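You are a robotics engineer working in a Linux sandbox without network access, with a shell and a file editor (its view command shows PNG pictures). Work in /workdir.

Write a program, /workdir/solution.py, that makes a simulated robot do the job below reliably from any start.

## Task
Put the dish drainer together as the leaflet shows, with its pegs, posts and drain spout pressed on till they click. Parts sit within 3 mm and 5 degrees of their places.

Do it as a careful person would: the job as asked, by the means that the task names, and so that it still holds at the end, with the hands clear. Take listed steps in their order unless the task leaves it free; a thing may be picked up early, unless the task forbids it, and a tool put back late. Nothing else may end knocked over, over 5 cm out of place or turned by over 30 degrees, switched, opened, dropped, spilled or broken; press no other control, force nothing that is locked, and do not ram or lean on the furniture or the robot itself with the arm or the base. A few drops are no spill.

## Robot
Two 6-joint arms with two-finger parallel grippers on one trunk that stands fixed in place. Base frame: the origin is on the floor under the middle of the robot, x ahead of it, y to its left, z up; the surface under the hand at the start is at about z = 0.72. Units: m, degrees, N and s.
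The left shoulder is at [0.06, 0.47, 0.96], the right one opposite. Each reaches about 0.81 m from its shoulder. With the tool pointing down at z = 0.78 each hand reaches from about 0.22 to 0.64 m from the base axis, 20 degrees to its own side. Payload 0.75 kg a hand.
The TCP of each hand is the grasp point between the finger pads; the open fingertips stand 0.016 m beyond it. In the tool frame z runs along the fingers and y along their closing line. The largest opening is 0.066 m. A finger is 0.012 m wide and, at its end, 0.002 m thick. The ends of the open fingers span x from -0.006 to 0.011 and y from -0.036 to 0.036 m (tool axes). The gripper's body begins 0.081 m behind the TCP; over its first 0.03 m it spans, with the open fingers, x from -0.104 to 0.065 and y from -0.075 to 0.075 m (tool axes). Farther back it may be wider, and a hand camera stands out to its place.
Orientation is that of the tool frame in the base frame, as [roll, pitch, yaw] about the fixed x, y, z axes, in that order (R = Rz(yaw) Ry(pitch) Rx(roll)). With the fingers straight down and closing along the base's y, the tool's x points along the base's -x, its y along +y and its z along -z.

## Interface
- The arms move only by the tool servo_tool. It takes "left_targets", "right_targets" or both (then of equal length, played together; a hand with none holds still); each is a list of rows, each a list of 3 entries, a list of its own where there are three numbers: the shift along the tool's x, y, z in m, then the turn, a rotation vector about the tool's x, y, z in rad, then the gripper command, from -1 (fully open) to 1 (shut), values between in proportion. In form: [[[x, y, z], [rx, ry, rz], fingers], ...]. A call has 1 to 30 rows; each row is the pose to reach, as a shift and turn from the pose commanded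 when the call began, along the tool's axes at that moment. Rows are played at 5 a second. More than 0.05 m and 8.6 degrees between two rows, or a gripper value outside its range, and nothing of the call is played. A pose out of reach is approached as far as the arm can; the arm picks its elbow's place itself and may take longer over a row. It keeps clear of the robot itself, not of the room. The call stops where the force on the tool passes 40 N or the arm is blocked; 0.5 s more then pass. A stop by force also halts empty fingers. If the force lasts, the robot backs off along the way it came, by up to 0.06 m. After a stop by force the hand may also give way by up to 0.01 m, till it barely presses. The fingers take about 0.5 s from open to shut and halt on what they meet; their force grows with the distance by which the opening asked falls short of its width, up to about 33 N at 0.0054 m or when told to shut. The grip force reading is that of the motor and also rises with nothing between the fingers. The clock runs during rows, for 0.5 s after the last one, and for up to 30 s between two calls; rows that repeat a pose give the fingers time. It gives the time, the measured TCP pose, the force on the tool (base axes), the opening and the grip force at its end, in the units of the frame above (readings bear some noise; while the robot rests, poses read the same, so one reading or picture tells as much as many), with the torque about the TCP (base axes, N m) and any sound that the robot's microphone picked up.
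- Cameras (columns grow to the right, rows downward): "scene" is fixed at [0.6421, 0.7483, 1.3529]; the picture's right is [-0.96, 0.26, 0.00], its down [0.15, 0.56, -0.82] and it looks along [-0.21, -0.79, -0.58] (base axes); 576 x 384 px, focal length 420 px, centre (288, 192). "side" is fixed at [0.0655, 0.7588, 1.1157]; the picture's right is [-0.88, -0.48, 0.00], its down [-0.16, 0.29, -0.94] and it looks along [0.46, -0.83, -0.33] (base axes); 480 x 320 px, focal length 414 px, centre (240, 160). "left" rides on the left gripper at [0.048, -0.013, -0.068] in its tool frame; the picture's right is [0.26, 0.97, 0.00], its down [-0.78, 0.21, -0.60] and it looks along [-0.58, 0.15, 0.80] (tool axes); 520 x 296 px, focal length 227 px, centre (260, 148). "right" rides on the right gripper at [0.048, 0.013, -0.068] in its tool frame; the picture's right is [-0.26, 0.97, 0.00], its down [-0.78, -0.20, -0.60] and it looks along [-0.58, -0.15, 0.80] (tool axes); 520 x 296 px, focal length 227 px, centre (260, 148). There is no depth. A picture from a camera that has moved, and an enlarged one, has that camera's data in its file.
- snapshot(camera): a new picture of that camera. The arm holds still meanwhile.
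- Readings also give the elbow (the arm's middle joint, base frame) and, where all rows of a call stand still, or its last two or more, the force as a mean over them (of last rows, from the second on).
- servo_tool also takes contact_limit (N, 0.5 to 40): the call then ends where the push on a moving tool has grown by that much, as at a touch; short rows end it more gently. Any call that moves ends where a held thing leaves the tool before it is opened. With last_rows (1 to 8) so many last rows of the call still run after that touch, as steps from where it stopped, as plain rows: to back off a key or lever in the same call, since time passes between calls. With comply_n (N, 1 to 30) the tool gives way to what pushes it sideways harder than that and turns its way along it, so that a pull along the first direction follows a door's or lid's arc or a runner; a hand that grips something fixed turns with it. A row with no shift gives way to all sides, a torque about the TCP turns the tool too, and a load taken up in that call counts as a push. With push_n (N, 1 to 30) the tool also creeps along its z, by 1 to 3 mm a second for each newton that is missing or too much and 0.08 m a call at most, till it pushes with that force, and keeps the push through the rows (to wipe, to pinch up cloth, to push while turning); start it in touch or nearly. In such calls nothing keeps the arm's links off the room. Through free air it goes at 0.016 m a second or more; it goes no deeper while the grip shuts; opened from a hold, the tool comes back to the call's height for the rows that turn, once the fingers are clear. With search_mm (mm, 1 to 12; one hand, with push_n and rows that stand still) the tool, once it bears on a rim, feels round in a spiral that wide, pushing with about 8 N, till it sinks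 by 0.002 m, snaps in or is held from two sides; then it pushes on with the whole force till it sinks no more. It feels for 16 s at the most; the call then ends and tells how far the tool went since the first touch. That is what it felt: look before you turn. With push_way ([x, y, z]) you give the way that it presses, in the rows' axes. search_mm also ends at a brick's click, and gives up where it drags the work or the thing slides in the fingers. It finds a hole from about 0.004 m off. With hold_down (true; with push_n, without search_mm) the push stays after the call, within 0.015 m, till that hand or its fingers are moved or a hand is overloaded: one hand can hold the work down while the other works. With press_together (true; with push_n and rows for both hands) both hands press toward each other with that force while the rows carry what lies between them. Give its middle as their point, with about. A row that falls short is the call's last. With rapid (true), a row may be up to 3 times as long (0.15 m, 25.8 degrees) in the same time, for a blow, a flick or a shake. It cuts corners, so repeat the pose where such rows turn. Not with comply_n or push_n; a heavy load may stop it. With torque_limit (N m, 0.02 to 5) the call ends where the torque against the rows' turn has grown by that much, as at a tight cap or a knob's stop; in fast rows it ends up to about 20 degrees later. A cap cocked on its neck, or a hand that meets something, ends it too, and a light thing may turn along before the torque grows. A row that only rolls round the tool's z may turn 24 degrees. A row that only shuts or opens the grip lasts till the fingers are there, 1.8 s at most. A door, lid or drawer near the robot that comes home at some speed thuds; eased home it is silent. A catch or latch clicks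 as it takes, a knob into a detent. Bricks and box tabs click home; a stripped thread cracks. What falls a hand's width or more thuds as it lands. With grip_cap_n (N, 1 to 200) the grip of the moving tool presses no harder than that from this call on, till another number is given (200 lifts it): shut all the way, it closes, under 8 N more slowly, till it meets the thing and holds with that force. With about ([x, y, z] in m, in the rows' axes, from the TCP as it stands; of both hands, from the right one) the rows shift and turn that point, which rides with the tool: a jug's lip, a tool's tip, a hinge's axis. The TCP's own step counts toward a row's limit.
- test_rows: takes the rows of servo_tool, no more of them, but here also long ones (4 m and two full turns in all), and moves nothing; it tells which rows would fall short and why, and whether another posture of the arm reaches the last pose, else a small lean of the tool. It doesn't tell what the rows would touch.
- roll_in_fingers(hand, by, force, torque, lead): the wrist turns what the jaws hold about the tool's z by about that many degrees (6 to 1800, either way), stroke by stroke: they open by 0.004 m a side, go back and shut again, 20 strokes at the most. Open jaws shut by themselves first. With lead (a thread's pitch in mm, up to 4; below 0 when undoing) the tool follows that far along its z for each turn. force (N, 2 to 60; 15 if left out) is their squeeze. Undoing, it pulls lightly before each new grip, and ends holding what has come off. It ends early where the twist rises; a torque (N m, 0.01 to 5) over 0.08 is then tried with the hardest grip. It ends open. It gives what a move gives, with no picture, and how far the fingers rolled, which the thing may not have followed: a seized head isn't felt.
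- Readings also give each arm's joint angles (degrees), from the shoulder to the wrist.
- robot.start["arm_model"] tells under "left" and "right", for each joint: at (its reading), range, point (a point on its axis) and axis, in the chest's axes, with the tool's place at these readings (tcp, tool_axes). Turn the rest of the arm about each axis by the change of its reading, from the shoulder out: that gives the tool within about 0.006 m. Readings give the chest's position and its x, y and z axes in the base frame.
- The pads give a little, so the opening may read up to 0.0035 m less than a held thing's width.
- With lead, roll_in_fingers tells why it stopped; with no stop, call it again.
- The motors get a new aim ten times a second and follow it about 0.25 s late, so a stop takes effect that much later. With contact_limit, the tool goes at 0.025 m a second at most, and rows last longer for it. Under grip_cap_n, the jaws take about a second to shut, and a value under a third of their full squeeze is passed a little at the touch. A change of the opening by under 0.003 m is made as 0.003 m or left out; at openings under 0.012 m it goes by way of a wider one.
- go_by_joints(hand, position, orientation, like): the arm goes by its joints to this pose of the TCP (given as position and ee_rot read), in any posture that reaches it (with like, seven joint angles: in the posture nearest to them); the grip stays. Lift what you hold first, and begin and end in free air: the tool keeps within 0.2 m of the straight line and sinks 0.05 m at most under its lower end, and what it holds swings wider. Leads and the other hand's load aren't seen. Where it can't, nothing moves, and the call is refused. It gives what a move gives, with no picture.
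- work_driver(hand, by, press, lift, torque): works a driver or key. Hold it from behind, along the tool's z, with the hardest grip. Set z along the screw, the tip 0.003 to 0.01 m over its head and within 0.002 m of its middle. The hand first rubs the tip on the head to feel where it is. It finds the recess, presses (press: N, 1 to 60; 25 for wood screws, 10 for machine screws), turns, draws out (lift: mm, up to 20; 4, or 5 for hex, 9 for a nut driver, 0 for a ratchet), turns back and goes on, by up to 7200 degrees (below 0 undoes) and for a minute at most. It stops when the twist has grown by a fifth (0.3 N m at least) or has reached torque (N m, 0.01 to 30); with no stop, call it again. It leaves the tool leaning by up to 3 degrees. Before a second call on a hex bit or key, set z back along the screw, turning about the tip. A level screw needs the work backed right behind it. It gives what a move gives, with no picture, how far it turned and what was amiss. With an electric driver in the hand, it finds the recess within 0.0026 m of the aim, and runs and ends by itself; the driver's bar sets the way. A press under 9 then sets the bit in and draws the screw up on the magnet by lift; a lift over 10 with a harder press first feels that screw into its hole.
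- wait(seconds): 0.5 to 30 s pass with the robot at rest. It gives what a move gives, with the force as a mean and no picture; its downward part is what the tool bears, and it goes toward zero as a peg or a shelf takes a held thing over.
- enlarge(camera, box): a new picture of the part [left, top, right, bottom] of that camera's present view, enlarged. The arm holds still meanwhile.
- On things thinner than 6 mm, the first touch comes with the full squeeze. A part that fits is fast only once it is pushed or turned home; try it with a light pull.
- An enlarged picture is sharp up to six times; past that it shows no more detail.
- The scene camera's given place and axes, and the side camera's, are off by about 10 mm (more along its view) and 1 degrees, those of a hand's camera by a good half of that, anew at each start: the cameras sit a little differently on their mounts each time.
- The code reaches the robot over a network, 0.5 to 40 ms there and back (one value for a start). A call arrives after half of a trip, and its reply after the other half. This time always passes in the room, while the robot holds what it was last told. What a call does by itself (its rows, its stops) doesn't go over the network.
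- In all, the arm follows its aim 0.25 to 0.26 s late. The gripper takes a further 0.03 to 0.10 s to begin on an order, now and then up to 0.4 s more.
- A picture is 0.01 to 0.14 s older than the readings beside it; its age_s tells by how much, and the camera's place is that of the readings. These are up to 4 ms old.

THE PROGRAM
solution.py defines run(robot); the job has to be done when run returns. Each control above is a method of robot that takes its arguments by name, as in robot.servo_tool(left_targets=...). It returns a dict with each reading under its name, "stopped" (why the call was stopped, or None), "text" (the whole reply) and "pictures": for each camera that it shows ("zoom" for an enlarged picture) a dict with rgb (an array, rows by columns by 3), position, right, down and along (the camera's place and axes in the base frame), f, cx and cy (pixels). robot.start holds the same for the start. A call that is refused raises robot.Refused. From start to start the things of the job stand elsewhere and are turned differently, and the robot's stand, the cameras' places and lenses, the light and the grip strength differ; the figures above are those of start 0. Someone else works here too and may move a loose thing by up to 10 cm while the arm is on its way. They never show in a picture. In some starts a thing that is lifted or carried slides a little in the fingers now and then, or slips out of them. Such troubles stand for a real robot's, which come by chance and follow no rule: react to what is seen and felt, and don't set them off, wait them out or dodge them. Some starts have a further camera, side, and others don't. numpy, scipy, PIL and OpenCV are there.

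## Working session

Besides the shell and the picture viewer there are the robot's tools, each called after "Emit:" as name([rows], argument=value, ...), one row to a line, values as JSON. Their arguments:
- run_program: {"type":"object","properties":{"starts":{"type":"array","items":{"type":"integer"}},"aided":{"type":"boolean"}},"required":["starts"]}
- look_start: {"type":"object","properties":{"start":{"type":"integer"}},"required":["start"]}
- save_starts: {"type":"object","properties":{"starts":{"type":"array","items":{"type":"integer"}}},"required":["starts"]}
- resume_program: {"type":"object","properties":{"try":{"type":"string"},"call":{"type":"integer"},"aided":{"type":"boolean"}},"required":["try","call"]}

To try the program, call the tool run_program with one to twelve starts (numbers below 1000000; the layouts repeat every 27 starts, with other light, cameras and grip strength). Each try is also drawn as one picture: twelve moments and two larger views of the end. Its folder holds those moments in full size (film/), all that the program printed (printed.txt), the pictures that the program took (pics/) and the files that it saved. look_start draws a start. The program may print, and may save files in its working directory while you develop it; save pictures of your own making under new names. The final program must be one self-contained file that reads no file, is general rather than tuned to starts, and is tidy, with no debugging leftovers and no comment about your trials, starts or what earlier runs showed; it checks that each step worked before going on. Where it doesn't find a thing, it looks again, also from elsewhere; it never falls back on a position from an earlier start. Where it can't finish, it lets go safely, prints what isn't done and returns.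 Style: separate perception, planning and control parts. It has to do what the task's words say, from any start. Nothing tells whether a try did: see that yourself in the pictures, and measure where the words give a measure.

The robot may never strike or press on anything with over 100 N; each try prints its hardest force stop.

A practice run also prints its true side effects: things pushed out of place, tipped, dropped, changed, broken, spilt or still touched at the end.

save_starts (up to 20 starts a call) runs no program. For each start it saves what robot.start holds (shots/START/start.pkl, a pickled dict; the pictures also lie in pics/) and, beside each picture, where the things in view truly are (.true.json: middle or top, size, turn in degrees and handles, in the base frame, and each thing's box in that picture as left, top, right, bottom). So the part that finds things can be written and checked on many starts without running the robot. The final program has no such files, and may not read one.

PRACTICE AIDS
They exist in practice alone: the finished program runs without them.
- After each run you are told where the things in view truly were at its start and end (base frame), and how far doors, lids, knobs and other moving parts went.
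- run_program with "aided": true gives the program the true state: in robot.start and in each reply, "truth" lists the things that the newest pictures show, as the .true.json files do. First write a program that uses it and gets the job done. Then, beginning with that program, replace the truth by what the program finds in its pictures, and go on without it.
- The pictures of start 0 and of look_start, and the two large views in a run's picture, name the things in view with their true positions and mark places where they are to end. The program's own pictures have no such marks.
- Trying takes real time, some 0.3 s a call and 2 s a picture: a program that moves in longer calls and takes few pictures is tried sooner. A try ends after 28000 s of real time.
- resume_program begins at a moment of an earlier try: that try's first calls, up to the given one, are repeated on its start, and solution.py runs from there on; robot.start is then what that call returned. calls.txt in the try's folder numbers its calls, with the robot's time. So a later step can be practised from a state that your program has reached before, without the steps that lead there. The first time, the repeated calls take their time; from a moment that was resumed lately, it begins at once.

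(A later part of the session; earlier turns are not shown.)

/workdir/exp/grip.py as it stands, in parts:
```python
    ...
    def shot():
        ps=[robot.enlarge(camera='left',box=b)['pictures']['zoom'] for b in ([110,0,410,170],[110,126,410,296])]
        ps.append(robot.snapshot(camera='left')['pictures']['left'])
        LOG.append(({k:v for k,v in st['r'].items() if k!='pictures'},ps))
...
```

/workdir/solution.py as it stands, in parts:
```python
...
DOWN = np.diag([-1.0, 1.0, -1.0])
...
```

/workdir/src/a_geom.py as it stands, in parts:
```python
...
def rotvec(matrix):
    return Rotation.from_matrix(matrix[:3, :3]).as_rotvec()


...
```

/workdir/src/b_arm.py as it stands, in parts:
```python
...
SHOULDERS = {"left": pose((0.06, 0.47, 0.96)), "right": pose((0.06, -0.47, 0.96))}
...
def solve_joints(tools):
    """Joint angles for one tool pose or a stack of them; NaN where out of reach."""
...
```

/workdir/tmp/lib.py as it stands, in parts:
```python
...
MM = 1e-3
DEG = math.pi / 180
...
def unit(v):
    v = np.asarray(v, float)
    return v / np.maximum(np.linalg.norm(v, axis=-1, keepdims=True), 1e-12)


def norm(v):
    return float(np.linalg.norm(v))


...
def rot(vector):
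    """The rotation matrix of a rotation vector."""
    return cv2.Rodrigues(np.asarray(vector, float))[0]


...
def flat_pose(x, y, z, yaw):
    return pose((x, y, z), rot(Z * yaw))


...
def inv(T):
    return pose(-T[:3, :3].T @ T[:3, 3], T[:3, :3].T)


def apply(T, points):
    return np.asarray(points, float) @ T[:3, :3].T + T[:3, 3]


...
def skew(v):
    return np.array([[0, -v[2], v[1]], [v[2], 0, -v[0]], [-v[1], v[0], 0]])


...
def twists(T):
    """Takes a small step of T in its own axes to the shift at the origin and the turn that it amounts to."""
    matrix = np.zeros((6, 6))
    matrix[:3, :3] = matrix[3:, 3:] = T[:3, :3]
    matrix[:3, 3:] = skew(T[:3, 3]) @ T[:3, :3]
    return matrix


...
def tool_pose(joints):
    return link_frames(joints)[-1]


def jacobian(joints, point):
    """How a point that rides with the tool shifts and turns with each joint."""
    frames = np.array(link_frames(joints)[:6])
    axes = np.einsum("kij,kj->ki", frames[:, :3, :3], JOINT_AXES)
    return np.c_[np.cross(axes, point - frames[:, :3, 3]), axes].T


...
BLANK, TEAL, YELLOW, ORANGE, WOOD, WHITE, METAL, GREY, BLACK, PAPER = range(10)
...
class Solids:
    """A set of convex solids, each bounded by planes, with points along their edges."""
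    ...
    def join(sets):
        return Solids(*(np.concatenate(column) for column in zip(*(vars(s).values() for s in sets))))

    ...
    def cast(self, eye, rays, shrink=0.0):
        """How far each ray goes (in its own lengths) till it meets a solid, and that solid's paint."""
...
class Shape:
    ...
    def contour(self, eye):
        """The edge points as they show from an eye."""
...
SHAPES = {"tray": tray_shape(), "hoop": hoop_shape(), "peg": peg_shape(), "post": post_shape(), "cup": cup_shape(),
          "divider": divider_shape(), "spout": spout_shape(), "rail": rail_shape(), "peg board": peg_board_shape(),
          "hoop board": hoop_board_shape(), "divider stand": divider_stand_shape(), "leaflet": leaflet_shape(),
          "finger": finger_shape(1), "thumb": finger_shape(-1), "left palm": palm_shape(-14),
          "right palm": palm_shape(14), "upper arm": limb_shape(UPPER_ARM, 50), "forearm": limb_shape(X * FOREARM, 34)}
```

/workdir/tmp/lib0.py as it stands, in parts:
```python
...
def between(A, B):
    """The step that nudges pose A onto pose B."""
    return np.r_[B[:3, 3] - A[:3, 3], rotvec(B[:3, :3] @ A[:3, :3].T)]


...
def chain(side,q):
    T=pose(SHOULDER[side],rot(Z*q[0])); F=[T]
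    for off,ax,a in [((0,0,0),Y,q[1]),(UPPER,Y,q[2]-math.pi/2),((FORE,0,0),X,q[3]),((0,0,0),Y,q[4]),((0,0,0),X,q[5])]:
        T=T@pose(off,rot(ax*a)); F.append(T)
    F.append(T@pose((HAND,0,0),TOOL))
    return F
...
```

```bash
cd /workdir; cat > src/e_belief.py <<'EOF'


# =============================================================================
# Perception, 1: one Gaussian belief over the errors of arms, cameras and things.
# =============================================================================

def spread(millimetres, degrees):
    return np.r_[np.broadcast_to(millimetres, 3) * MM, np.broadcast_to(degrees, 3) * DEG]


class Frame:
    """A pose relative to a parent frame, or to the robot's base."""

    def __init__(self, local, parent=None):
        self.local, self.parent, self.slot = local, parent, None

    @property
    def pose(self):
        return self.parent.pose @ self.local if self.parent else self.local

    def own_effect(self):
        return twists(self.pose)

    def correct(self, step):
        self.local = self.local @ pose(step[:3], rot(step[3:]))


class Joints(Frame):
    """An arm: its joints stand off their readings by unknown offsets."""

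    def __init__(self, parent):
        super().__init__(pose(), parent)
        self.angles, self.offsets = np.zeros(6), np.zeros(6)

    def read(self, angles):
        self.angles = angles
        self.local = tool_pose(angles + self.offsets)

    def own_effect(self):
        return twists(self.parent.pose) @ jacobian(self.angles + self.offsets, np.zeros(3))

    def correct(self, step):
        self.offsets = self.offsets + step
        self.read(self.angles)


class Thing(Frame):
    def __init__(self, kind, local, parent=None):
        super().__init__(local, parent)
        self.kind, self.shape = kind, SHAPES[kind]

    @property
    def middle(self):
        return apply(self.pose, self.shape.middle)

    def solids(self):
        return self.shape.solids.moved(self.pose)


def solids_of(things):
    return Solids.join([thing.solids() for thing in things])


class Belief:
    def __init__(self):
        self.frames, self.cov = [], np.zeros((0, 0))

    def track(self, frame, sigmas, about=None):
        """Begins to estimate a frame afresh."""
        if frame.slot is None:
            frame.slot = slice(len(self.cov), len(self.cov) + 6)
            self.frames.append(frame)
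            self.cov = np.pad(self.cov, (0, 6))
        self.loosen(frame, sigmas, about, keep=0.0)
        return frame

    def loosen(self, frame, sigmas, about=None, keep=1.0):
        """Lets a frame have moved by so much, along and round the axes of the pose 'about'."""
        own = np.diag(sigmas) if about is None else twists(inv(frame.pose) @ about) * sigmas
        self.cov[frame.slot] *= keep
        self.cov[:, frame.slot] *= keep
        self.cov[frame.slot, frame.slot] += own @ own.T

    def effect(self, frame):
        """How the frame moves with each of the errors."""
        matrix = np.zeros((6, len(self.cov)))
        while frame:
            if frame.slot:
                matrix[:, frame.slot] = frame.own_effect()
            frame = frame.parent
        return matrix

    def doubt(self, frame, other, point):
        """The covariance of a point's place in one frame as against another."""
        rows = np.c_[np.eye(3), -skew(point)] @ (self.effect(frame) - self.effect(other))
        return rows @ self.cov @ rows.T

    def correct(self, step):
        for frame in self.frames:
            frame.correct(step[frame.slot])
EOF
cat > src/f_vision.py <<'EOF'


# =============================================================================
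# Perception, 2: matching the edges of the models with those in the pictures.
# =============================================================================

def paint_of(rgb):
    r, g, b = np.moveaxis(rgb + 4, -1, 0)
    paint = np.full(r.shape, BLANK, np.uint8)
    paint[np.maximum(np.maximum(r, g), b) < 62] = BLACK
    warm = (b < 0.62 * r) & (g < 0.95 * r) & (r > 45)
    paint[warm & (g < 0.82 * r)] = WOOD
    paint[warm & (b < 0.42 * r) & (g - b > 0.62 * (r - b))] = YELLOW
    paint[warm & (g < 0.58 * r) & (g - b < 0.5 * (r - b))] = ORANGE
    paint[(r < 0.68 * g) & (r < 0.7 * b)] = TEAL
    return paint


# How well the paint of a model (row) goes with the paint that a pixel seems to have (column).
LIKENESS = np.array([
    # blank teal yellow orange wood white metal grey black
    [1.0, 0.0, 0.1, 0.1, 0.4, 0, 0, 0, 0.3],
    [0.0, 1.0, 0.0, 0.0, 0.0, 0, 0, 0, 0.2],
    [0.0, 0.0, 1.0, 0.3, 0.3, 0, 0, 0, 0.0],
    [0.0, 0.0, 0.3, 1.0, 0.3, 0, 0, 0, 0.0],
    [0.3, 0.0, 0.3, 0.5, 1.0, 0, 0, 0, 0.3],
    [1.0, 0.0, 0.0, 0.0, 0.3, 0, 0, 0, 0.1],
    [1.0, 0.3, 0.1, 0.1, 0.5, 0, 0, 0, 0.7],
    [0.8, 0.0, 0.0, 0.0, 0.1, 0, 0, 0, 1.0],
    [0.5, 0.0, 0.0, 0.0, 0.0, 0, 0, 0, 1.0],
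    [1.0, 0.2, 0.1, 0.1, 0.1, 0, 0, 0, 0.1]])
DARK = np.isin(np.arange(10), (GREY, BLACK)).astype(int)


class Picture:
    def __init__(self, shot, camera, gains=1.0):
        self.camera, self.f = camera, shot["f"]
        self.centre = np.array([shot["cx"], shot["cy"]]) - 0.5
        self.size = np.array(shot["rgb"].shape[1::-1])
        self.rgb = cv2.GaussianBlur((shot["rgb"] * gains).astype(np.float32), (0, 0), 0.7)

    def project(self, points):
        """The pixels and depths of points."""
        local = apply(inv(self.camera.pose), points)
        return local[..., :2] / np.maximum(local[..., 2:], MM) * self.f + self.centre, local[..., 2]

    def rays(self, pixels):
        return np.c_[(pixels - self.centre) / self.f, np.ones(len(pixels))] @ self.camera.pose[:3, :3].T

    def holds(self, pixels, margin):
        return np.all((pixels > margin) & (pixels < self.size - 1 - margin), -1)

    def sample(self, pixels):
        return cv2.remap(self.rgb, pixels.astype(np.float32), None, cv2.INTER_LINEAR, borderMode=cv2.BORDER_REPLICATE)


class Match:
    """A thing's visible edge points in one picture, each with the steps in colour found across it."""
    MODEL_ERROR = spread(0.08, 0.05)

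    def __init__(self, belief, picture, thing, solids, narrowing):
        self.picture, self.thing, self.count = picture, thing, 0
        T, camera = thing.pose, picture.camera.pose
        eye = camera[:3, 3]
        points = apply(T, thing.shape.contour(apply(inv(T), eye)))
        pixels, depth = picture.project(points)
        across = np.cross(unit(points - eye), thing.shape.tangents @ T[:3, :3].T) @ camera[:3, :3]
        seen = np.nonzero((depth > 0.02) & picture.holds(pixels, 3) & (np.linalg.norm(across, axis=1) > 0.2))[0]
        if len(seen) >= 6:
            seen = seen[solids.cast(eye, points[seen] - eye, 0.3 * MM)[0] > 1]
        if len(seen) < 6:
            return
        points, pixels, across, scale = points[seen], pixels[seen], unit(across[seen, :2]), picture.f / depth[seen]
        slope = np.c_[across, -np.sum(across * (pixels - picture.centre), 1) / picture.f] @ camera[:3, :3].T
        rows = np.c_[slope, np.cross(points, slope)] * scale[:, None]
        self.effect = belief.effect(thing) - belief.effect(picture.camera)
        doubt = np.sqrt(np.sum(rows @ (self.effect @ belief.cov @ self.effect.T) * rows, 1).clip(0))
        sharp = np.hypot(0.7, 0.15 * MM * scale)
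        width = np.maximum(doubt * narrowing, sharp)
        aside = across * np.maximum(2, 0.8 * MM * scale)[:, None]
        sides = np.array([solids.cast(eye, picture.rays(pixels + s * aside))[1] for s in (-1, 1)])
        use = (sides[0] != sides[1]) | ((width < 1.5 * MM * scale) & (sides[0] != BLACK))
        if use.sum() < 6:
            return
        self.count, self.indices, self.pixels = use.sum(), seen[use], pixels[use]
        self.rows, self.doubt, self.sharp = rows[use], doubt[use], sharp[use]
        error = twists(pose(points[use].mean(0))) * self.MODEL_ERROR
        self.error = error @ error.T
        self.find_steps(across[use], sides[:, use], width[use])

    def find_steps(self, across, sides, width):
        reach = int(np.clip(2.5 * width.max(), 3, 70))
        offsets = np.arange(-reach - 3, reach + 4.0)
        grid = self.pixels[:, None] + offsets[:, None] * across[:, None]
        along = across[:, None, ::-1] * (1, -1)
        profile = sum(self.picture.sample(grid + k * along) for k in (-2.4, -1.2, 0, 1.2, 2.4)) / 5
        change = np.linalg.norm(profile[:, 2:] - profile[:, :-2], axis=2)
        before, here, after = change[:, 1:-3], change[:, 2:-2], change[:, 3:-1]
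        level, paint = profile.max(2), paint_of(profile)
        contrast = here / (level[:, 3:-3] + 25)
        strength = np.clip((contrast - 0.035) / 0.15, 0, 1) * (here > before) * (here >= after)
        strength *= self.picture.holds(grid[:, 3:-3], 1)
        strength *= LIKENESS[sides[0][:, None], paint[:, 1:-5]] * LIKENESS[sides[1][:, None], paint[:, 5:-1]]
        strength[(DARK[sides[1]] - DARK[sides[0]])[:, None] * (level[:, 5:-1] - level[:, 1:-5]) > 0] *= 0.2
        places = offsets[3:-3] + np.clip((before - after) / np.minimum(before - 2 * here + after, -1e-6) / 2, -0.5, 0.5)
        best = np.argsort(-strength * (1 + contrast) * np.exp(-(places / width[:, None]) ** 2 / 8), 1)[:, :3]
        self.places, self.strength = np.take_along_axis(places, best, 1), np.take_along_axis(strength, best, 1)

    def evidence(self, step, narrowing):
        """The information matrix and vector, with each point drawn to the steps that lie near it."""
        width = np.maximum(self.doubt * narrowing, self.sharp)
        miss = self.places - (self.rows @ (self.effect @ step))[:, None]
        pull = self.strength * np.exp(-0.5 * (miss / width[:, None]) ** 2)
        self.weights = pull.sum(1) / (pull.sum(1) + 0.15)
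        weighted = self.rows.T * self.weights / (2 * width) ** 2
        matrix, vector = weighted @ self.rows, weighted @ ((pull * self.places).sum(1) / (pull.sum(1) + 1e-12))
        limit = self.effect.T @ np.linalg.inv(np.eye(6) + matrix @ self.error)
        return limit @ matrix @ self.effect, limit @ vector


NARROWINGS = ((1, 0.8, 0.6, 0.5), (0.4, 0.3, 0.22, 0.16), (0.12, 0.08, 0.05, 0.03), (0, 0, 0))
LEAST_SUPPORT = 0.3


def fit(belief, pictures, things, scenery):
    """Corrects the belief till the things' edges lie on those in the pictures. Gives the final matches."""
    size = len(belief.cov)
    moved = np.zeros(size)
    for stage in NARROWINGS:
        solids = solids_of(scenery)
        matches = [Match(belief, picture, thing, solids, stage[0]) for picture in pictures for thing in things]
        matches = [match for match in matches if match.count]
        step = np.zeros(size)
        for narrowing in stage:
            matrix, vector = np.zeros((size, size)), np.zeros(size)
            for match in matches:
                more = match.evidence(step, narrowing)
                if narrowing or match.weights.mean() > LEAST_SUPPORT:
                    matrix += more[0]
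                    vector += more[1]
            system = np.eye(size) + belief.cov @ matrix
            step = np.linalg.solve(system, belief.cov @ vector - moved)
        belief.correct(step)
        moved += step
    cov = np.linalg.solve(system, belief.cov)
    belief.cov = (cov + cov.T) / 2
    return matches


def support(matches, thing):
    """The share of a thing's visible edge points that the pictures bear out, and their number."""
    weights = np.concatenate([[]] + [match.weights for match in matches if match.thing is thing])
    return weights.sum() / max(len(weights), 1), len(weights)
EOF
cat > exp/dev.py <<'EOF'


# ---------------------------------------------------------------- development only
import pickle, time, json
np.set_printoptions(precision=2, suppress=True, linewidth=220)
def draw(matches, pictures, scale=1):
    out=[]
    for p in pictures:
        im=cv2.resize(np.clip(p.rgb[:,:,::-1],0,255).astype(np.uint8),None,fx=scale,fy=scale,interpolation=cv2.INTER_CUBIC)
        for m in matches:
            if m.picture is p:
                for px,w in zip(m.pixels,m.weights):
                    cv2.circle(im,tuple(np.round((px+0.5)*scale-0.5).astype(int)),1,(0,255,0) if w>0.5 else (0,0,255),-1)
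        out.append(im)
    return out
def tile(ims,cols):
    h=max(i.shape[0] for i in ims); w=max(i.shape[1] for i in ims); M=np.zeros(((len(ims)+cols-1)//cols*h,cols*w,3),np.uint8)
    for k,i in enumerate(ims): M[k//cols*h:k//cols*h+i.shape[0],k%cols*w:k%cols*w+i.shape[1]]=i
    return M
def kind_of(t): return [k for k in ('hoop','peg','post','rail','cup','divider','spout') if k in t['name']][0]
def truth_layout(start):
    tr={}
    for c in ('scene','side','left','right'):
        for t in json.load(open(f'/workdir/shots/{start%27}/pics/000_{c}.true.json'))['things']: tr[t['name'],tuple(t['centre'])]=t
    W=[]
    for t in tr.values():
        k=kind_of(t); x,y,z=t['centre']; yaw=t['yaw']*DEG
        if k in('hoop','peg','post','divider'): T=flat_pose(x,y,0.728,0)
        elif k=='spout': T=pose((x,y,0.7295),rot(Z*yaw)@rot(Y*93*DEG))@pose(-Z*0.025)
        else: T=flat_pose(x,y,0.72,yaw+(math.pi/2 if k=='cup' else 0))
        W.append((k,T))
        if k=='divider': c=np.array([x+0.09,y-0.33,0.72])
    return [('tray',pose(c)),('peg board',pose(c+[0.07,-0.32,0])),('hoop board',pose(c+[0.05,0.282,0])),('divider stand',pose(c+[-0.09,0.33,0]))]+W
EOF
cat src/*.py exp/dev.py > tmp/lib.py; cd tmp; cat > t1.py <<'EOF'
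from lib import *
import sys
def campose(p):
    u,_,v=np.linalg.svd(np.array([p['right'],p['down'],p['along']]).T); return pose(p['position'],u@v)
ims=[]; CAM={}
for st in range(27):
    s=pickle.load(open(f'../shots/{st}/start.pkl','rb'))
    things=[Thing(k,T) for k,T in truth_layout(st)]
    line=f'{st:2d} n={len(things)}'
    for c in ('scene','side','left','right'):
        b=Belief(); cam=b.track(Frame(campose(s['pictures'][c])),spread(12,1.2) if c[0]=='s' else spread(9,3))
        p=Picture(s['pictures'][c],cam); t=time.time()
        ms=fit(b,[p],things,things)
        sup,n=support(ms,things[0]); CAM[st,c]=(cam.pose,sup,n)
        line+=f' | {c} {sup:.2f} {n:3d} {time.time()-t:.2f}s'
        if st in(3,): ims+=draw(ms,[p],1.4)
    print(line)
cv2.imwrite('a.png',tile(ims,2)); pickle.dump(CAM,open('cams.pkl','wb'))
EOF
python3 t1.py
```

```text
 0 n=20 | scene 0.59 326 0.17s | side 0.52 245 0.16s | left 0.45 901 0.15s | right 0.45 508 0.10s
 1 n=20 | scene 0.68 811 0.17s | side 0.61 435 0.17s | left 0.73 105 0.07s | right 0.55 471 0.09s
 2 n=20 | scene 0.65 579 0.16s | side 0.70 305 0.17s | left 0.48 892 0.16s | right 0.46 915 0.11s
 3 n=20 | scene 0.73 307 0.17s | side 0.62 623 0.17s | left 0.55 821 0.14s | right 0.48 395 0.09s
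 4 n=20 | scene 0.41 928 0.17s | side 0.58 439 0.17s | left 0.39 823 0.12s | right 0.59 324 0.09s
 5 n=20 | scene 0.60 251 0.17s | side 0.66 179 0.16s | left 0.47 723 0.12s | right 0.46 763 0.10s
 6 n=20 | scene 0.57 567 0.17s | side 0.56 332 0.17s | left 0.59 959 0.17s | right 0.36 343 0.09s
 7 n=20 | scene 0.46 280 0.17s | side 0.60 425 0.17s | left 0.52 590 0.11s | right 0.71 290 0.08s
 8 n=20 | scene 0.63 850 0.18s | side 0.52 568 0.18s | left 0.58 636 0.13s | right 0.76  94 0.08s
 9 n=20 | scene 0.49 235 0.18s | side 0.66 488 0.17s | left 0.62 684 0.12s | right 0.58 636 0.10s
10 n=20 | scene 0.72 274 0.17s | side 0.67 207 0.17s | left 0.47 785 0.13s | right 0.41 128 0.08s
11 n=20 | scene 0.53 280 0.17s | side 0.59 405 0.17s | left 0.69 306 0.08s | right 0.42 840 0.11s
12 n=20 | scene 0.58 327 0.16s | side 0.59 254 0.17s | left 0.60 894 0.15s | right 0.41 755 0.10s
13 n=20 | scene 0.11 281 0.16s | side 0.40 175 0.16s | left 0.57 820 0.14s | right 0.61 228 0.08s
14 n=20 | scene 0.67 327 0.17s | side 0.72 302 0.17s | left 0.49 922 0.16s | right 0.00   0 0.08s
15 n=20 | scene 0.64 313 0.17s | side 0.61 455 0.17s | left 0.55 844 0.14s | right 0.59 483 0.10s
16 n=20 | scene 0.62 716 0.18s | side 0.60 439 0.18s | left 0.48 878 0.14s | right 0.59 707 0.10s
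17 n=20 | scene 0.34 285 0.17s | side 0.68 326 0.17s | left 0.49 899 0.18s | right 0.43 941 0.13s
18 n=20 | scene 0.51 257 0.17s | side 0.60 528 0.18s | left 0.47 944 0.15s | right 0.33 899 0.12s
19 n=20 | scene 0.52 280 0.18s | side 0.66 346 0.17s | left 0.52 787 0.13s | right 0.64 463 0.10s
20 n=20 | scene 0.76 336 0.17s | side 0.65 580 0.18s | left 0.56 767 0.14s | right 0.53 522 0.10s
21 n=20 | scene 0.66 690 0.17s | side 0.62 648 0.17s | left 0.47 928 0.16s | right 0.44 974 0.12s
22 n=20 | scene 0.67 739 0.17s | side 0.56 415 0.16s | left 0.59 826 0.14s | right 0.54 903 0.12s
23 n=20 | scene 0.77 280 0.16s | side 0.56 142 0.17s | left 0.49 636 0.19s | right 0.30 855 0.11s
24 n=20 | scene 0.70 280 0.16s | side 0.59 586 0.17s | left 0.57 877 0.14s | right 0.44 476 0.10s
25 n=20 | scene 0.32 702 0.17s | side 0.69 204 0.18s | left 0.67 640 0.13s | right 0.63 268 0.09s
26 n=20 | scene 0.77 313 0.18s | side 0.65 245 0.17s | left 0.44 889 0.17s | right 0.39 520 0.10s
```

View /workdir/tmp/a.png

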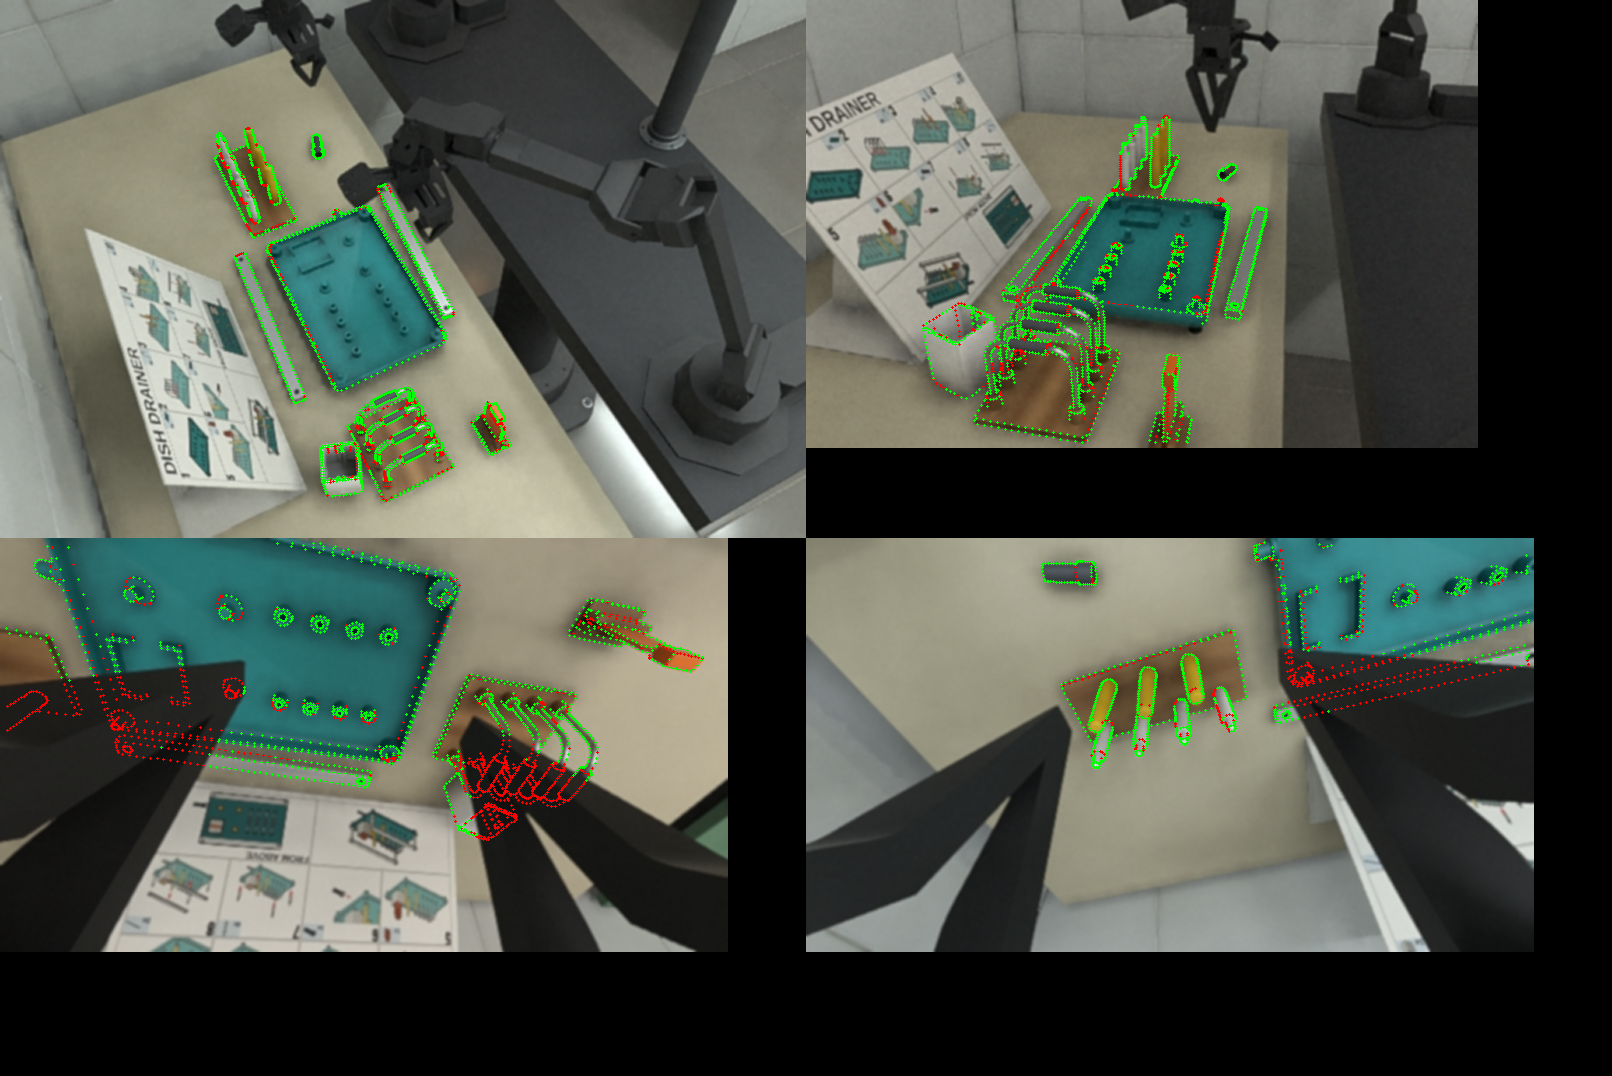

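```bash
cd /workdir/tmp; cat > t2.py <<'EOF'
from lib import *
CAM=pickle.load(open('cams.pkl','rb'))
names='table teal yellow orange wood white metal grey'.split()
plots=[np.full((700,700,3),255,np.uint8) for _ in range(2)]
cols=[(150,190,190),(160,160,0),(0,210,230),(0,90,255),(30,70,120),(255,0,255),(255,100,0),(0,0,0)]
rng=np.random.default_rng(0); S={k:[] for k in names}
for st in range(27):
    s=pickle.load(open(f'../shots/{st}/start.pkl','rb'))
    things=[Thing(k,T) for k,T in truth_layout(st)]; so=solids_of(things); c0=things[0].pose[:3,3]
    line=f'{st:2d}'
    for c in ('scene','side','left','right'):
        C,sup,n=CAM[st,c]
        if sup<0.4: line+=' | '+' '*32; continue
        p=Picture(s['pictures'][c],Frame(C)); u,v=np.meshgrid(np.arange(0,p.size[0],2),np.arange(0,p.size[1],2))
        rays=p.rays(np.c_[u.ravel(),v.ravel()]); d,pa=so.cast(C[:3,3],rays); pa=pa.reshape(u.shape)
        g=(C[:3,3]+rays*((0.72-C[2,3])/rays[:,2])[:,None]-c0).reshape(u.shape+(3,))
        rgb=p.rgb[::2,::2]; ch=np.log((rgb[...,[0,2]]+4)/(rgb[...,1:2]+4))
        for k,nm in enumerate(names):
            m=pa==k
            if k==0: m&=(np.abs(g[...,0])<0.19)&(np.abs(g[...,1])<0.45)
            if k!=7: m&=rgb.max(2)>60
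            m=cv2.erode(m.astype(np.uint8),np.ones((3,3)))>0
            if m.sum()<4: continue
            med=np.median(ch[m],0)
            if k==0: tab=med; line+=f' | {c[:2]} {med[0]:5.2f} {med[1]:5.2f} L{np.median(rgb[m][:,1]):3.0f}'
            if k==1: line+=f' t{med[0]:5.2f} {med[1]:5.2f}'
            S[nm].append(np.r_[med,med-tab])
            for P,o in zip(plots,(0,tab-[0.09,-0.23])):
                for a in ch[m][rng.integers(0,m.sum(),40)]-o: cv2.circle(P,(int(400+a[0]*250),int(100-a[1]*250)),1,cols[k],-1)
    print(line)
for k,v in S.items(): print(k,len(v),np.median(v,0),np.std(v,0))
for P in plots:
    for k in np.arange(-2.5,1.5,0.5): P[::3,np.clip(int(400+k*250),0,699)]=0; P[np.clip(int(100-k*250),0,699),::3]=0
cv2.imwrite('a.png',np.hstack(plots))
EOF
python3 t2.py
```

```text
 0 | sc  0.07 -0.21 L152 t-0.91 -0.04 | si  0.08 -0.21 L129 t-0.93 -0.03 | le  0.07 -0.21 L169 t-0.91 -0.04 | ri  0.01 -0.18 L161 t-0.91 -0.01
 1 | sc -0.07 -0.15 L128 t-1.15  0.04 | si  0.03 -0.20 L111 t-0.91 -0.02 | le  0.07 -0.24 L114 t-0.67 -0.06 | ri  0.06 -0.21 L135 t-0.84 -0.02
 2 | sc  0.05 -0.13 L159 t-1.01  0.04 | si  0.03 -0.12 L161 t-0.96  0.05 | le  0.06 -0.12 L167 t-0.92  0.04 | ri  0.06 -0.11 L181 t-0.86  0.05
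 3 | sc  0.02 -0.16 L161 t-0.85  0.01 | si  0.05 -0.18 L126 t-0.98 -0.00 | le  0.06 -0.15 L147 t-0.93  0.00 | ri  0.01 -0.14 L159 t-0.84  0.03
 4 | sc  0.09 -0.20 L112 t-0.96 -0.02 | si  0.06 -0.18 L125 t-0.91 -0.00 |                                  | ri  0.06 -0.18 L124 t-0.80  0.00
 5 | sc  0.02 -0.17 L193 t-0.95 -0.01 | si  0.04 -0.21 L156 t-1.00 -0.04 | le  0.06 -0.16 L153 t-0.91 -0.00 | ri  0.14 -0.23 L181 t-0.78 -0.07
 6 | sc  0.15 -0.25 L150 t-0.81 -0.08 | si  0.12 -0.24 L143 t-0.93 -0.07 | le  0.09 -0.21 L195 t-0.83 -0.06 |                                 
 7 | sc  0.02 -0.12 L144 t-0.89  0.05 | si  0.07 -0.16 L141 t-0.93  0.02 | le  0.05 -0.14 L133 t-0.94  0.03 | ri  0.07 -0.16 L123 t-0.86  0.03
 8 | sc  0.05 -0.17 L151 t-0.94  0.00 | si  0.05 -0.19 L120 t-0.94 -0.01 | le  0.02 -0.15 L119 t-0.90  0.02 | ri -0.01 -0.14 L127 t-0.72  0.04
 9 | sc  0.08 -0.20 L163 t-0.88 -0.03 | si  0.06 -0.21 L134 t-0.94 -0.04 | le  0.08 -0.21 L157 t-0.86 -0.06 | ri  0.07 -0.21 L134 t-0.84 -0.04
10 | sc  0.10 -0.18 L170 t-0.71 -0.02 | si  0.07 -0.18 L139 t-0.94  0.00 | le  0.08 -0.16 L133 t-0.83 -0.00 | ri  0.09 -0.17 L144 t-0.79  0.01
11 | sc  0.06 -0.21 L137 t-0.89 -0.03 | si  0.07 -0.23 L113 t-1.00 -0.05 | le  0.07 -0.22 L125 t-0.78 -0.04 | ri  0.03 -0.20 L119 t-0.91 -0.02
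12 | sc  0.11 -0.20 L136 t-0.49 -0.03 | si  0.10 -0.21 L137 t-0.94 -0.03 | le  0.04 -0.16 L132 t-0.90  0.01 | ri  0.10 -0.22 L120 t-0.84 -0.03
13 |                                  | si  0.09 -0.16 L126 t-0.92  0.02 | le  0.05 -0.12 L125 t-0.90  0.04 | ri  0.03 -0.13 L129 t-0.85  0.05
14 | sc  0.04 -0.15 L127 t-0.96  0.03 | si  0.05 -0.14 L118 t-0.99  0.04 | le  0.06 -0.14 L149 t-0.93  0.03 |                                 
15 | sc  0.04 -0.23 L118 t-0.90 -0.06 | si  0.01 -0.17 L127 t-0.99  0.01 | le  0.03 -0.19 L148 t-0.94 -0.02 | ri -0.02 -0.17 L138 t-0.92  0.00
16 | sc  0.08 -0.15 L139 t-0.91  0.03 | si  0.08 -0.15 L120 t-0.97  0.03 | le  0.04 -0.11 L134 t-0.97  0.05 | ri  0.09 -0.15 L130 t-0.87  0.03
17 |                                  | si  0.07 -0.17 L136 t-0.97  0.01 | le  0.08 -0.17 L150 t-0.92  0.00 | ri  0.09 -0.19 L149 t-0.86 -0.02
18 | sc  0.01 -0.11 L120 t-0.92  0.07 | si  0.02 -0.11 L103 t-1.00  0.07 | le -0.02 -0.11 L133 t-1.01  0.06 |                                 
19 | sc  0.03 -0.16 L129 t-0.93  0.02 | si  0.12 -0.21 L115 t-0.92 -0.03 | le -0.05 -0.11 L158 t-1.00  0.06 | ri  0.01 -0.16 L131 t-0.87  0.02
20 | sc  0.06 -0.16 L135 t-0.96  0.02 | si  0.03 -0.15 L131 t-1.02  0.03 | le  0.04 -0.15 L137 t-0.93  0.02 | ri  0.01 -0.14 L128 t-0.87  0.04
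21 | sc  0.02 -0.13 L133 t-0.89  0.04 | si  0.09 -0.17 L132 t-0.93  0.01 | le  0.06 -0.16 L133 t-0.94  0.01 | ri  0.09 -0.18 L155 t-0.86 -0.01
22 | sc  0.05 -0.14 L160 t-0.95  0.03 | si  0.04 -0.15 L138 t-0.80  0.03 | le  0.03 -0.13 L133 t-0.97  0.04 | ri  0.05 -0.15 L133 t-0.89  0.02
23 | sc  0.05 -0.18 L142 t-0.97 -0.01 | si  0.02 -0.16 L155 t-0.98  0.02 | le  0.05 -0.17 L159 t-0.96  0.01 |                                 
24 | sc  0.03 -0.15 L143 t-0.90  0.02 | si  0.07 -0.17 L122 t-0.93  0.01 | le  0.08 -0.17 L124 t-0.90  0.00 | ri  0.08 -0.15 L114 t-0.81  0.04
25 |                                  | si  0.09 -0.20 L123 t-0.96 -0.02 | le  0.03 -0.17 L119 t-0.89  0.01 | ri  0.06 -0.19 L121 t-0.76 -0.01
26 | sc  0.01 -0.13 L123 t-0.98  0.05 | si  0.02 -0.15 L122 t-0.96  0.03 | le  0.03 -0.14 L149 t-0.96  0.03 |                                 
table 99 [ 0.06 -0.17  0.    0.  ] [0.04 0.03 0.   0.  ]
teal 99 [-0.92  0.01 -0.97  0.18] [0.08 0.03 0.08 0.01]
yellow 73 [ 0.23 -1.47  0.17 -1.28] [0.04 0.12 0.01 0.11]
orange 63 [ 0.65 -0.78  0.6  -0.61] [0.06 0.14 0.05 0.14]
wood 99 [ 0.28 -0.4   0.22 -0.24] [0.04 0.05 0.01 0.03]
white 98 [ 0.02 -0.06 -0.04  0.11] [0.04 0.04 0.01 0.02]
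metal 96 [-0.01 -0.03 -0.06  0.14] [0.04 0.04 0.01 0.02]
grey 82 [-0.03  0.02 -0.09  0.2 ] [0.04 0.05 0.01 0.04]
```

View /workdir/tmp/a.png

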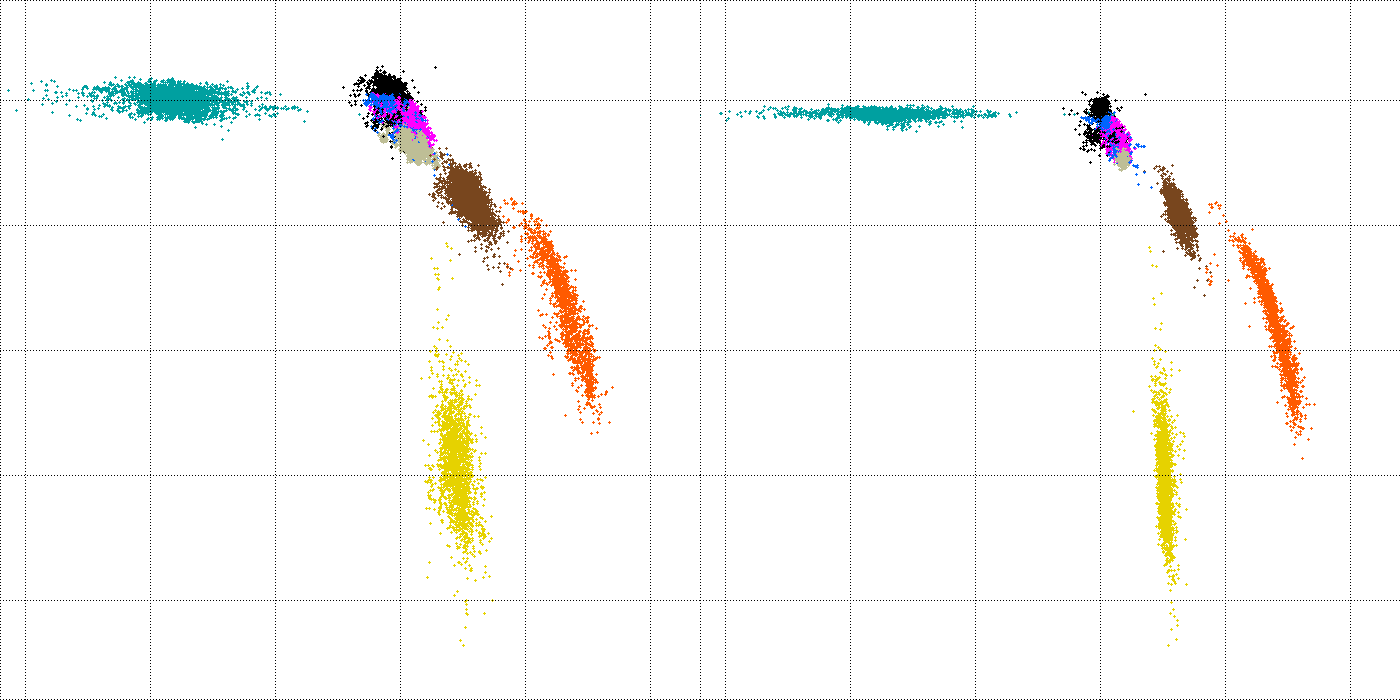

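```bash
cd /workdir/tmp; cat > c2.py <<'EOF'
from lib0 import *
import pickle
np.set_printoptions(precision=2,suppress=True,linewidth=220)
LOG=[l for l in pickle.load(open('../runs/006_start3/log.pkl','rb')) if l[1]=='right']
h='right'
for a,b in list(zip(LOG,LOG[1:]))[6:62]:
    if b[0]=='step':
        e=between(chain(h,a[3])[-1],chain(h,b[3])[-1]); c=between(chain(h,a[2])[-1],chain(h,b[2])[-1])
        print((b[3]-b[2])/DEG,np.round(e[:3]*1000,1),b[4])
print(c*1000)
EOF
python3 c2.py
```

```text
[-0.24 -0.27  0.42 -0.31 -0.19  0.06] [-0.   0.1 -0. ] [-1.9, -1.0, -0.8]
[-0.24 -0.41  0.44 -0.21 -0.11  0.08] [-1.6  0.4 -0.1] [-4.6, -4.6, 0.4]
[-0.31 -0.41  0.23 -0.23  0.16 -0.21] [-0.7 -0.2 -0.3] [-5.4, -5.1, -0.3]
[-0.41 -0.44  0.31 -0.1  -0.14 -0.31] [-0.3  0.3 -1.3] [-3.1, -3.8, 1.2]
[-0.34 -0.33  0.11 -0.22  0.02 -0.22] [-1.2  0.8 -1.3] [-0.3, -2.3, 1.8]
[-0.25  0.16 -0.32 -0.3   0.71 -0.13] [-2.2  0.2 -4.1] [-4.1, -4.6, -0.3]
[-0.16  0.08 -0.36 -0.36  0.09  0.04] [0.1 2.4 0.2] [2.8, 1.5, 1.0]
[-0.24  0.   -0.38 -0.24  0.04 -0.03] [-0.7  0.2 -0.4] [2.0, 0.4, 2.6]
[-0.29 -0.03 -0.4  -0.3   0.45 -0.09] [-1.7 -1.1 -1.2] [-4.7, -3.7, -0.1]
[-0.17 -0.1  -0.47 -0.4   0.46 -0.06] [-1.5  1.2 -0.2] [-1.9, -1.7, 0.7]
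[-0.22 -0.21 -0.28 -0.29  0.03 -0.1 ] [-0.6  0.6 -1. ] [0.3, 1.0, 2.7]
[-0.24  0.01 -0.52 -0.35  0.51 -0.12] [-1.5 -0.5 -2.4] [-3.5, -4.2, 0.8]
[-0.31 -0.06 -0.58 -0.44  0.3  -0.19] [ 0.2  0.3 -0.1] [-0.6, -1.0, 2.9]
[-0.19 -0.01 -0.57 -0.52  0.49 -0.17] [-2.4  0.4 -2. ] [-3.3, -2.1, 1.4]
[-0.19 -0.09 -0.62 -0.42  0.37 -0.15] [-0.9  1.  -0.2] [-1.8, -2.3, 1.8]
[-0.23 -0.05 -0.47 -0.48  0.34 -0.19] [-1.3 -0.6 -2.5] [-3.2, -3.3, 0.9]
[-0.23  0.02 -0.55 -0.56  0.42 -0.19] [-1.   0.1 -1.5] [-3.7, -4.9, 0.8]
[-0.29 -0.04 -0.66 -0.43  0.34 -0.35] [-0.5  0.7  0. ] [-1.0, -1.5, 1.7]
[-0.29  0.15 -0.78 -0.5   0.53 -0.35] [-1.3 -0.1 -2.5] [-2.5, -3.4, 0.9]
[-0.21  0.06 -0.77 -0.61  0.36 -0.25] [-1.1  1.  -0.4] [0.8, 0.0, 2.2]
[-0.25  0.07 -0.63 -0.66  0.57 -0.29] [-1.9 -1.1 -2.3] [-3.8, -4.5, 1.0]
[-0.28  0.06 -0.82 -0.51  0.6   0.07] [-0.8  0.9 -0.1] [-2.4, -1.5, 0.7]
[-0.26 -0.04 -0.73 -0.48  0.27 -0.06] [-0.8  1.  -0.6] [1.8, 0.3, 2.8]
[-0.32  0.1  -0.97 -0.53  0.73 -0.12] [-1.2 -0.7 -1.5] [-2.3, -2.6, 1.2]
[-0.28 -0.01 -0.92 -0.41  0.42 -0.16] [-1.1  1.4 -0.4] [1.3, 0.5, 3.3]
[-0.2  -0.01 -0.76 -0.48  0.53 -0.09] [-2.4 -0.2 -2.1] [-2.2, -3.6, 1.3]
[-0.22  0.01 -0.62 -0.56  0.23 -0.11] [-0.7  0.1 -2.1] [1.5, 1.5, 2.2]
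[-0.28  0.13 -0.56 -0.5   0.5  -0.12] [-2.  -1.  -2.8] [-4.0, -4.9, 0.0]
[-0.23  0.21 -0.76 -0.59  0.48 -0.06] [-0.7  1.  -0.9] [1.9, 2.7, 1.6]
[-0.32  0.06 -0.51 -0.46  0.23 -0.14] [-1.1 -0.2 -1. ] [2.8, 2.2, 2.2]
[-0.23  0.22 -0.54 -0.35  0.53 -0.15] [-0.4 -0.1 -0.3] [-2.4, -3.0, 0.2]
[-0.15  0.33 -0.51 -0.27  0.64 -0.07] [0.1 0.1 0. ] [-2.5, -1.6, -0.3]
[-0.06  0.45 -0.5  -0.18  0.94  0.01] [-0.4 -0.3 -0.1] [-4.5, -3.5, 0.2]
[ 0.03  0.43 -0.31 -0.35  0.52  0.2 ] [1.4 0.4 0.5] [-2.1, -2.1, -0.8]
[ 0.11  0.48 -0.18 -0.27  0.58  0.28] [-0.1 -0.1 -0. ] [-4.2, -2.8, -0.4]
[ 0.17  0.57 -0.13 -0.3   0.5   0.28] [0.9 0.1 0.2] [-2.2, -1.7, -0.6]
[ 0.22  0.66 -0.26 -0.34  0.58  0.37] [1.2 0.2 1. ] [-4.4, -4.4, -2.0]
[ 0.32  0.77 -0.23 -0.3   0.18  0.48] [1.3 1.3 0.3] [1.0, 2.5, -0.8]
[ 0.29  0.82 -0.17 -0.21  0.21  0.45] [ 0.9 -0.5  0.4] [1.8, 2.5, -1.1]
[ 0.26  0.88 -0.05 -0.22  0.38  0.45] [ 0.6 -1.3 -0.1] [-0.4, 0.4, -2.4]
[ 0.25  0.92 -0.14 -0.13  0.77  0.55] [ 0.4 -0.7  1.2] [-2.7, -1.0, -2.6]
[ 0.31  1.04 -0.26 -0.48  0.75  0.59] [ 2.  -0.2  0.8] [0.3, -0.3, -2.0]
[ 0.29  1.12 -0.27 -0.4   0.62  0.57] [1.5 0.1 0.6] [-3.3, -0.6, -3.7]
[ 0.35  1.24 -0.64 -0.33  0.9   0.63] [1.2 0.8 2. ] [-2.9, -1.6, -1.7]
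[ 0.36  1.27 -0.63 -0.27  0.9   0.74] [ 1.  -0.1  0.9] [-2.8, -2.5, -2.4]
[ 0.36  1.29 -0.46 -0.42  0.57  0.24] [ 1.8 -0.4  0.3] [2.7, 3.1, -1.2]
[ 0.36  1.36 -0.36 -0.32  0.64  0.24] [ 0.4 -0.5  0. ] [-1.3, 0.4, -3.7]
[ 0.12  1.42 -0.36 -0.11  0.43  0.04] [ 2.9 -1.   0.9] [4.9, 5.0, -1.8]
[ 0.2   1.5  -0.36 -0.43  0.6   0.1 ] [ 0.9 -0.9  0.3] [0.8, -0.7, -4.0]
[ 0.26  1.56 -0.59 -0.33  0.92  0.05] [0.6 0.4 1.9] [-0.5, 0.1, -3.3]
[ 0.23  1.61 -0.6  -0.16  0.81  0.08] [1.3 0.2 0.9] [1.0, 1.7, -2.7]
[ 0.24  1.67 -0.66 -0.18  0.46  0.03] [2.3 0.7 1.3] [5.2, 5.5, -2.2]
[ 0.34  1.74 -0.61 -0.21  0.57  0.18] [ 0.1 -0.1  0.2] [4.5, 5.6, -2.0]
[ 0.3   1.74 -0.65 -0.11  0.85  0.13] [ 0.7 -0.8  1.3] [5.2, 5.5, -1.8]
[ 0.26  1.29 -0.21 -0.25  0.52  0.19] [ 1.5 -1.2  3.4] [1.0, 2.3, -2.9]
[ 0.33  1.37 -0.19 -0.17  0.66  0.26] [0.1 0.  0.3] [1.1, 1.7, -3.8]
[ 1.21 -0.3   1.32  1.53 -4.25  0.28]
```

```bash
cd /workdir; python3 - <<'EOF'
s=open('src/f_vision.py').read()
a=s.index("def paint_of"); b=s.index("# How well")
s=s[:a]+'''def paint_of(rgb):
    red, green, blue = np.moveaxis(np.log(rgb + 4), -1, 0)
    redness, yellowness = red - green, green - blue
    warmth = redness + yellowness
    return np.select([redness < -0.36, (redness > 0.46) & (warmth > 0.93), (warmth > 0.8) & (yellowness > 2.6 * redness),
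                      warmth > 0.45, rgb.max(-1) < 58], [TEAL, ORANGE, YELLOW, WOOD, BLACK], BLANK)


'''+s[b:]
s=s.replace("def __init__(self, shot, camera, gains=1.0):","def __init__(self, shot, camera):").replace('(shot["rgb"] * gains).astype','shot["rgb"].astype')
s=s.replace("change = np.linalg.norm(profile[:, 2:] - profile[:, :-2], axis=2)","change = np.linalg.norm((profile[:, 2:] - profile[:, :-2]) @ STRESS_HUE, axis=2)")
s=s.replace("DARK = ","STRESS_HUE = (2 * np.eye(3) - 1 / 3).astype(np.float32)\nDARK = ")
open('src/f_vision.py','w').write(s)
EOF
cat > exp/fine.py <<'EOF'
def read_joints(r,side):
    q=np.array(r[side+'_joint angles'])[[0,1,3,4,5,6]]*DEG*([-1,1,1,-1,1,-1] if side=='left' else 1)
    T=inv(SHOULDERS[side])@pose(r[side+'_position'],Rotation.from_euler('xyz',r[side+'_ee_rot'],degrees=True).as_matrix())
    T0=tool_pose(q); w=1/spread(0.04,0.03); J=jacobian(q,T0[:3,3])*w[:,None]
    return q+np.linalg.solve(J.T@J+np.eye(6)/(0.04*DEG)**2,J.T@(between(T0,T)*w))
def run(robot):
    LOG=[]; DOWN=np.diag([-1.,1,-1])
    cmd={h:read_joints(robot.start,h) for h in ('left','right')}
    def Q(h,p,yaw,pitch): return solve_joints(inv(SHOULDERS[h])@pose(p,rot(Z*yaw*DEG)@rot(-Y*pitch*DEG)@DOWN))
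    def play(h,qs,g=-1,tag='',**kw):
        C=inv(tool_pose(cmd[h])); rows=[]
        for q in qs:
            d=C@tool_pose(q); rows.append([list(d[:3,3]),list(rotvec(d)),g])
        r=robot.servo_tool(**{h+'_targets':rows},**kw); cmd[h]=qs[-1]
        LOG.append((tag,h,cmd[h],read_joints(r,h),r[h+'_ft_force'],r[h+'_ft_torque'],r['time'],r[h+'_joint angles']))
        if r['stopped'] or 'short' in r['text']: print(r['stopped'],r['text'])
    def go(h,q,tag='go'):
        n=int(np.abs(q-cmd[h]).max()/DEG/3)+1
        play(h,[cmd[h]+(q-cmd[h])*k/n for k in range(1,n+1)],tag=tag)
    go('left',Q('left',[0.35,0.45,1.0],0,0))
    h='right'; q0=Q(h,[0.5,-0.1,0.88],40,25); go(h,q0)
    for k in range(10): play(h,[q0],tag='still')
    for k in range(3): play(h,[q0]*10,tag='still10')
    for j in (0,1,2,4,3):
        for k in [1]*12+[-1]*14: play(h,[cmd[h]+np.eye(6)[j]*k*DEG*(0.2 if j in(1,2) else 0.1)],tag=f'j{j}')
    pickle.dump(LOG,open('log.pkl','wb'))
EOF
cat src/a_geom.py src/b_arm.py src/e_belief.py exp/dev.py exp/fine.py > solution.py
```

```text
(no output)
```

Emit:
run_program(starts=[0], aided=true)

```text
start 0: the program ran to its end; ended at 118 s after 145 calls; force stops 0; side effects: none; picture: runs/008_start0/film.png
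truly, at the start (base frame, m): plate hoop middle [0.54, 0.28, 0.775], turned -90.0 degrees; plate hoop middle [0.54, 0.248, 0.775], turned -90.0 degrees; plate hoop middle [0.54, 0.216, 0.775], turned -90.0 degrees; plate hoop middle [0.54, 0.184, 0.775], turned -90.0 degrees; cutlery cup middle [0.423, 0.39, 0.757], turned 16.0 degrees; orange divider middle [0.4, 0.28, 0.774], turned -90.0 degrees; side rail middle [0.341, -0.214, 0.726], turned -87.0 degrees; side rail middle [0.637, -0.077, 0.726], turned -93.0 degrees; yellow tumbler peg middle [0.534, -0.318, 0.778], turned -90.0 degrees; yellow tumbler peg middle [0.534, -0.37, 0.778], turned -90.0 degrees; yellow tumbler peg middle [0.534, -0.422, 0.778], turned -90.0 degrees; white corner post middle [0.586, -0.292, 0.772], turned -90.0 degrees; white corner post middle [0.586, -0.344, 0.772], turned -90.0 degrees; white corner post middle [0.586, -0.396, 0.772], turned -90.0 degrees; white corner post middle [0.586, -0.448, 0.772], turned -90.0 degrees; grey drain spout middle [0.469, -0.248, 0.73], turned -5.0 degrees
truly, at the end (base frame, m): plate hoop middle [0.54, 0.28, 0.775], turned -90.0 degrees; plate hoop middle [0.54, 0.248, 0.775], turned -90.0 degrees; plate hoop middle [0.54, 0.216, 0.775], turned -90.0 degrees; plate hoop middle [0.54, 0.184, 0.775], turned -90.0 degrees; cutlery cup middle [0.423, 0.39, 0.757], turned 16.0 degrees; orange divider middle [0.4, 0.28, 0.774], turned -90.0 degrees; side rail middle [0.341, -0.214, 0.726], turned -87.0 degrees; side rail middle [0.637, -0.077, 0.726], turned -93.0 degrees; yellow tumbler peg middle [0.534, -0.318, 0.778], turned -90.0 degrees; yellow tumbler peg middle [0.534, -0.37, 0.778], turned -90.0 degrees; yellow tumbler peg middle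 [0.534, -0.422, 0.778], turned -90.0 degrees; white corner post middle [0.586, -0.292, 0.772], turned -90.0 degrees; white corner post middle [0.586, -0.344, 0.772], turned -90.0 degrees; white corner post middle [0.586, -0.396, 0.772], turned -90.0 degrees; white corner post middle [0.586, -0.448, 0.772], turned -90.0 degrees; grey drain spout middle [0.469, -0.248, 0.73], turned -5.0 degrees
```

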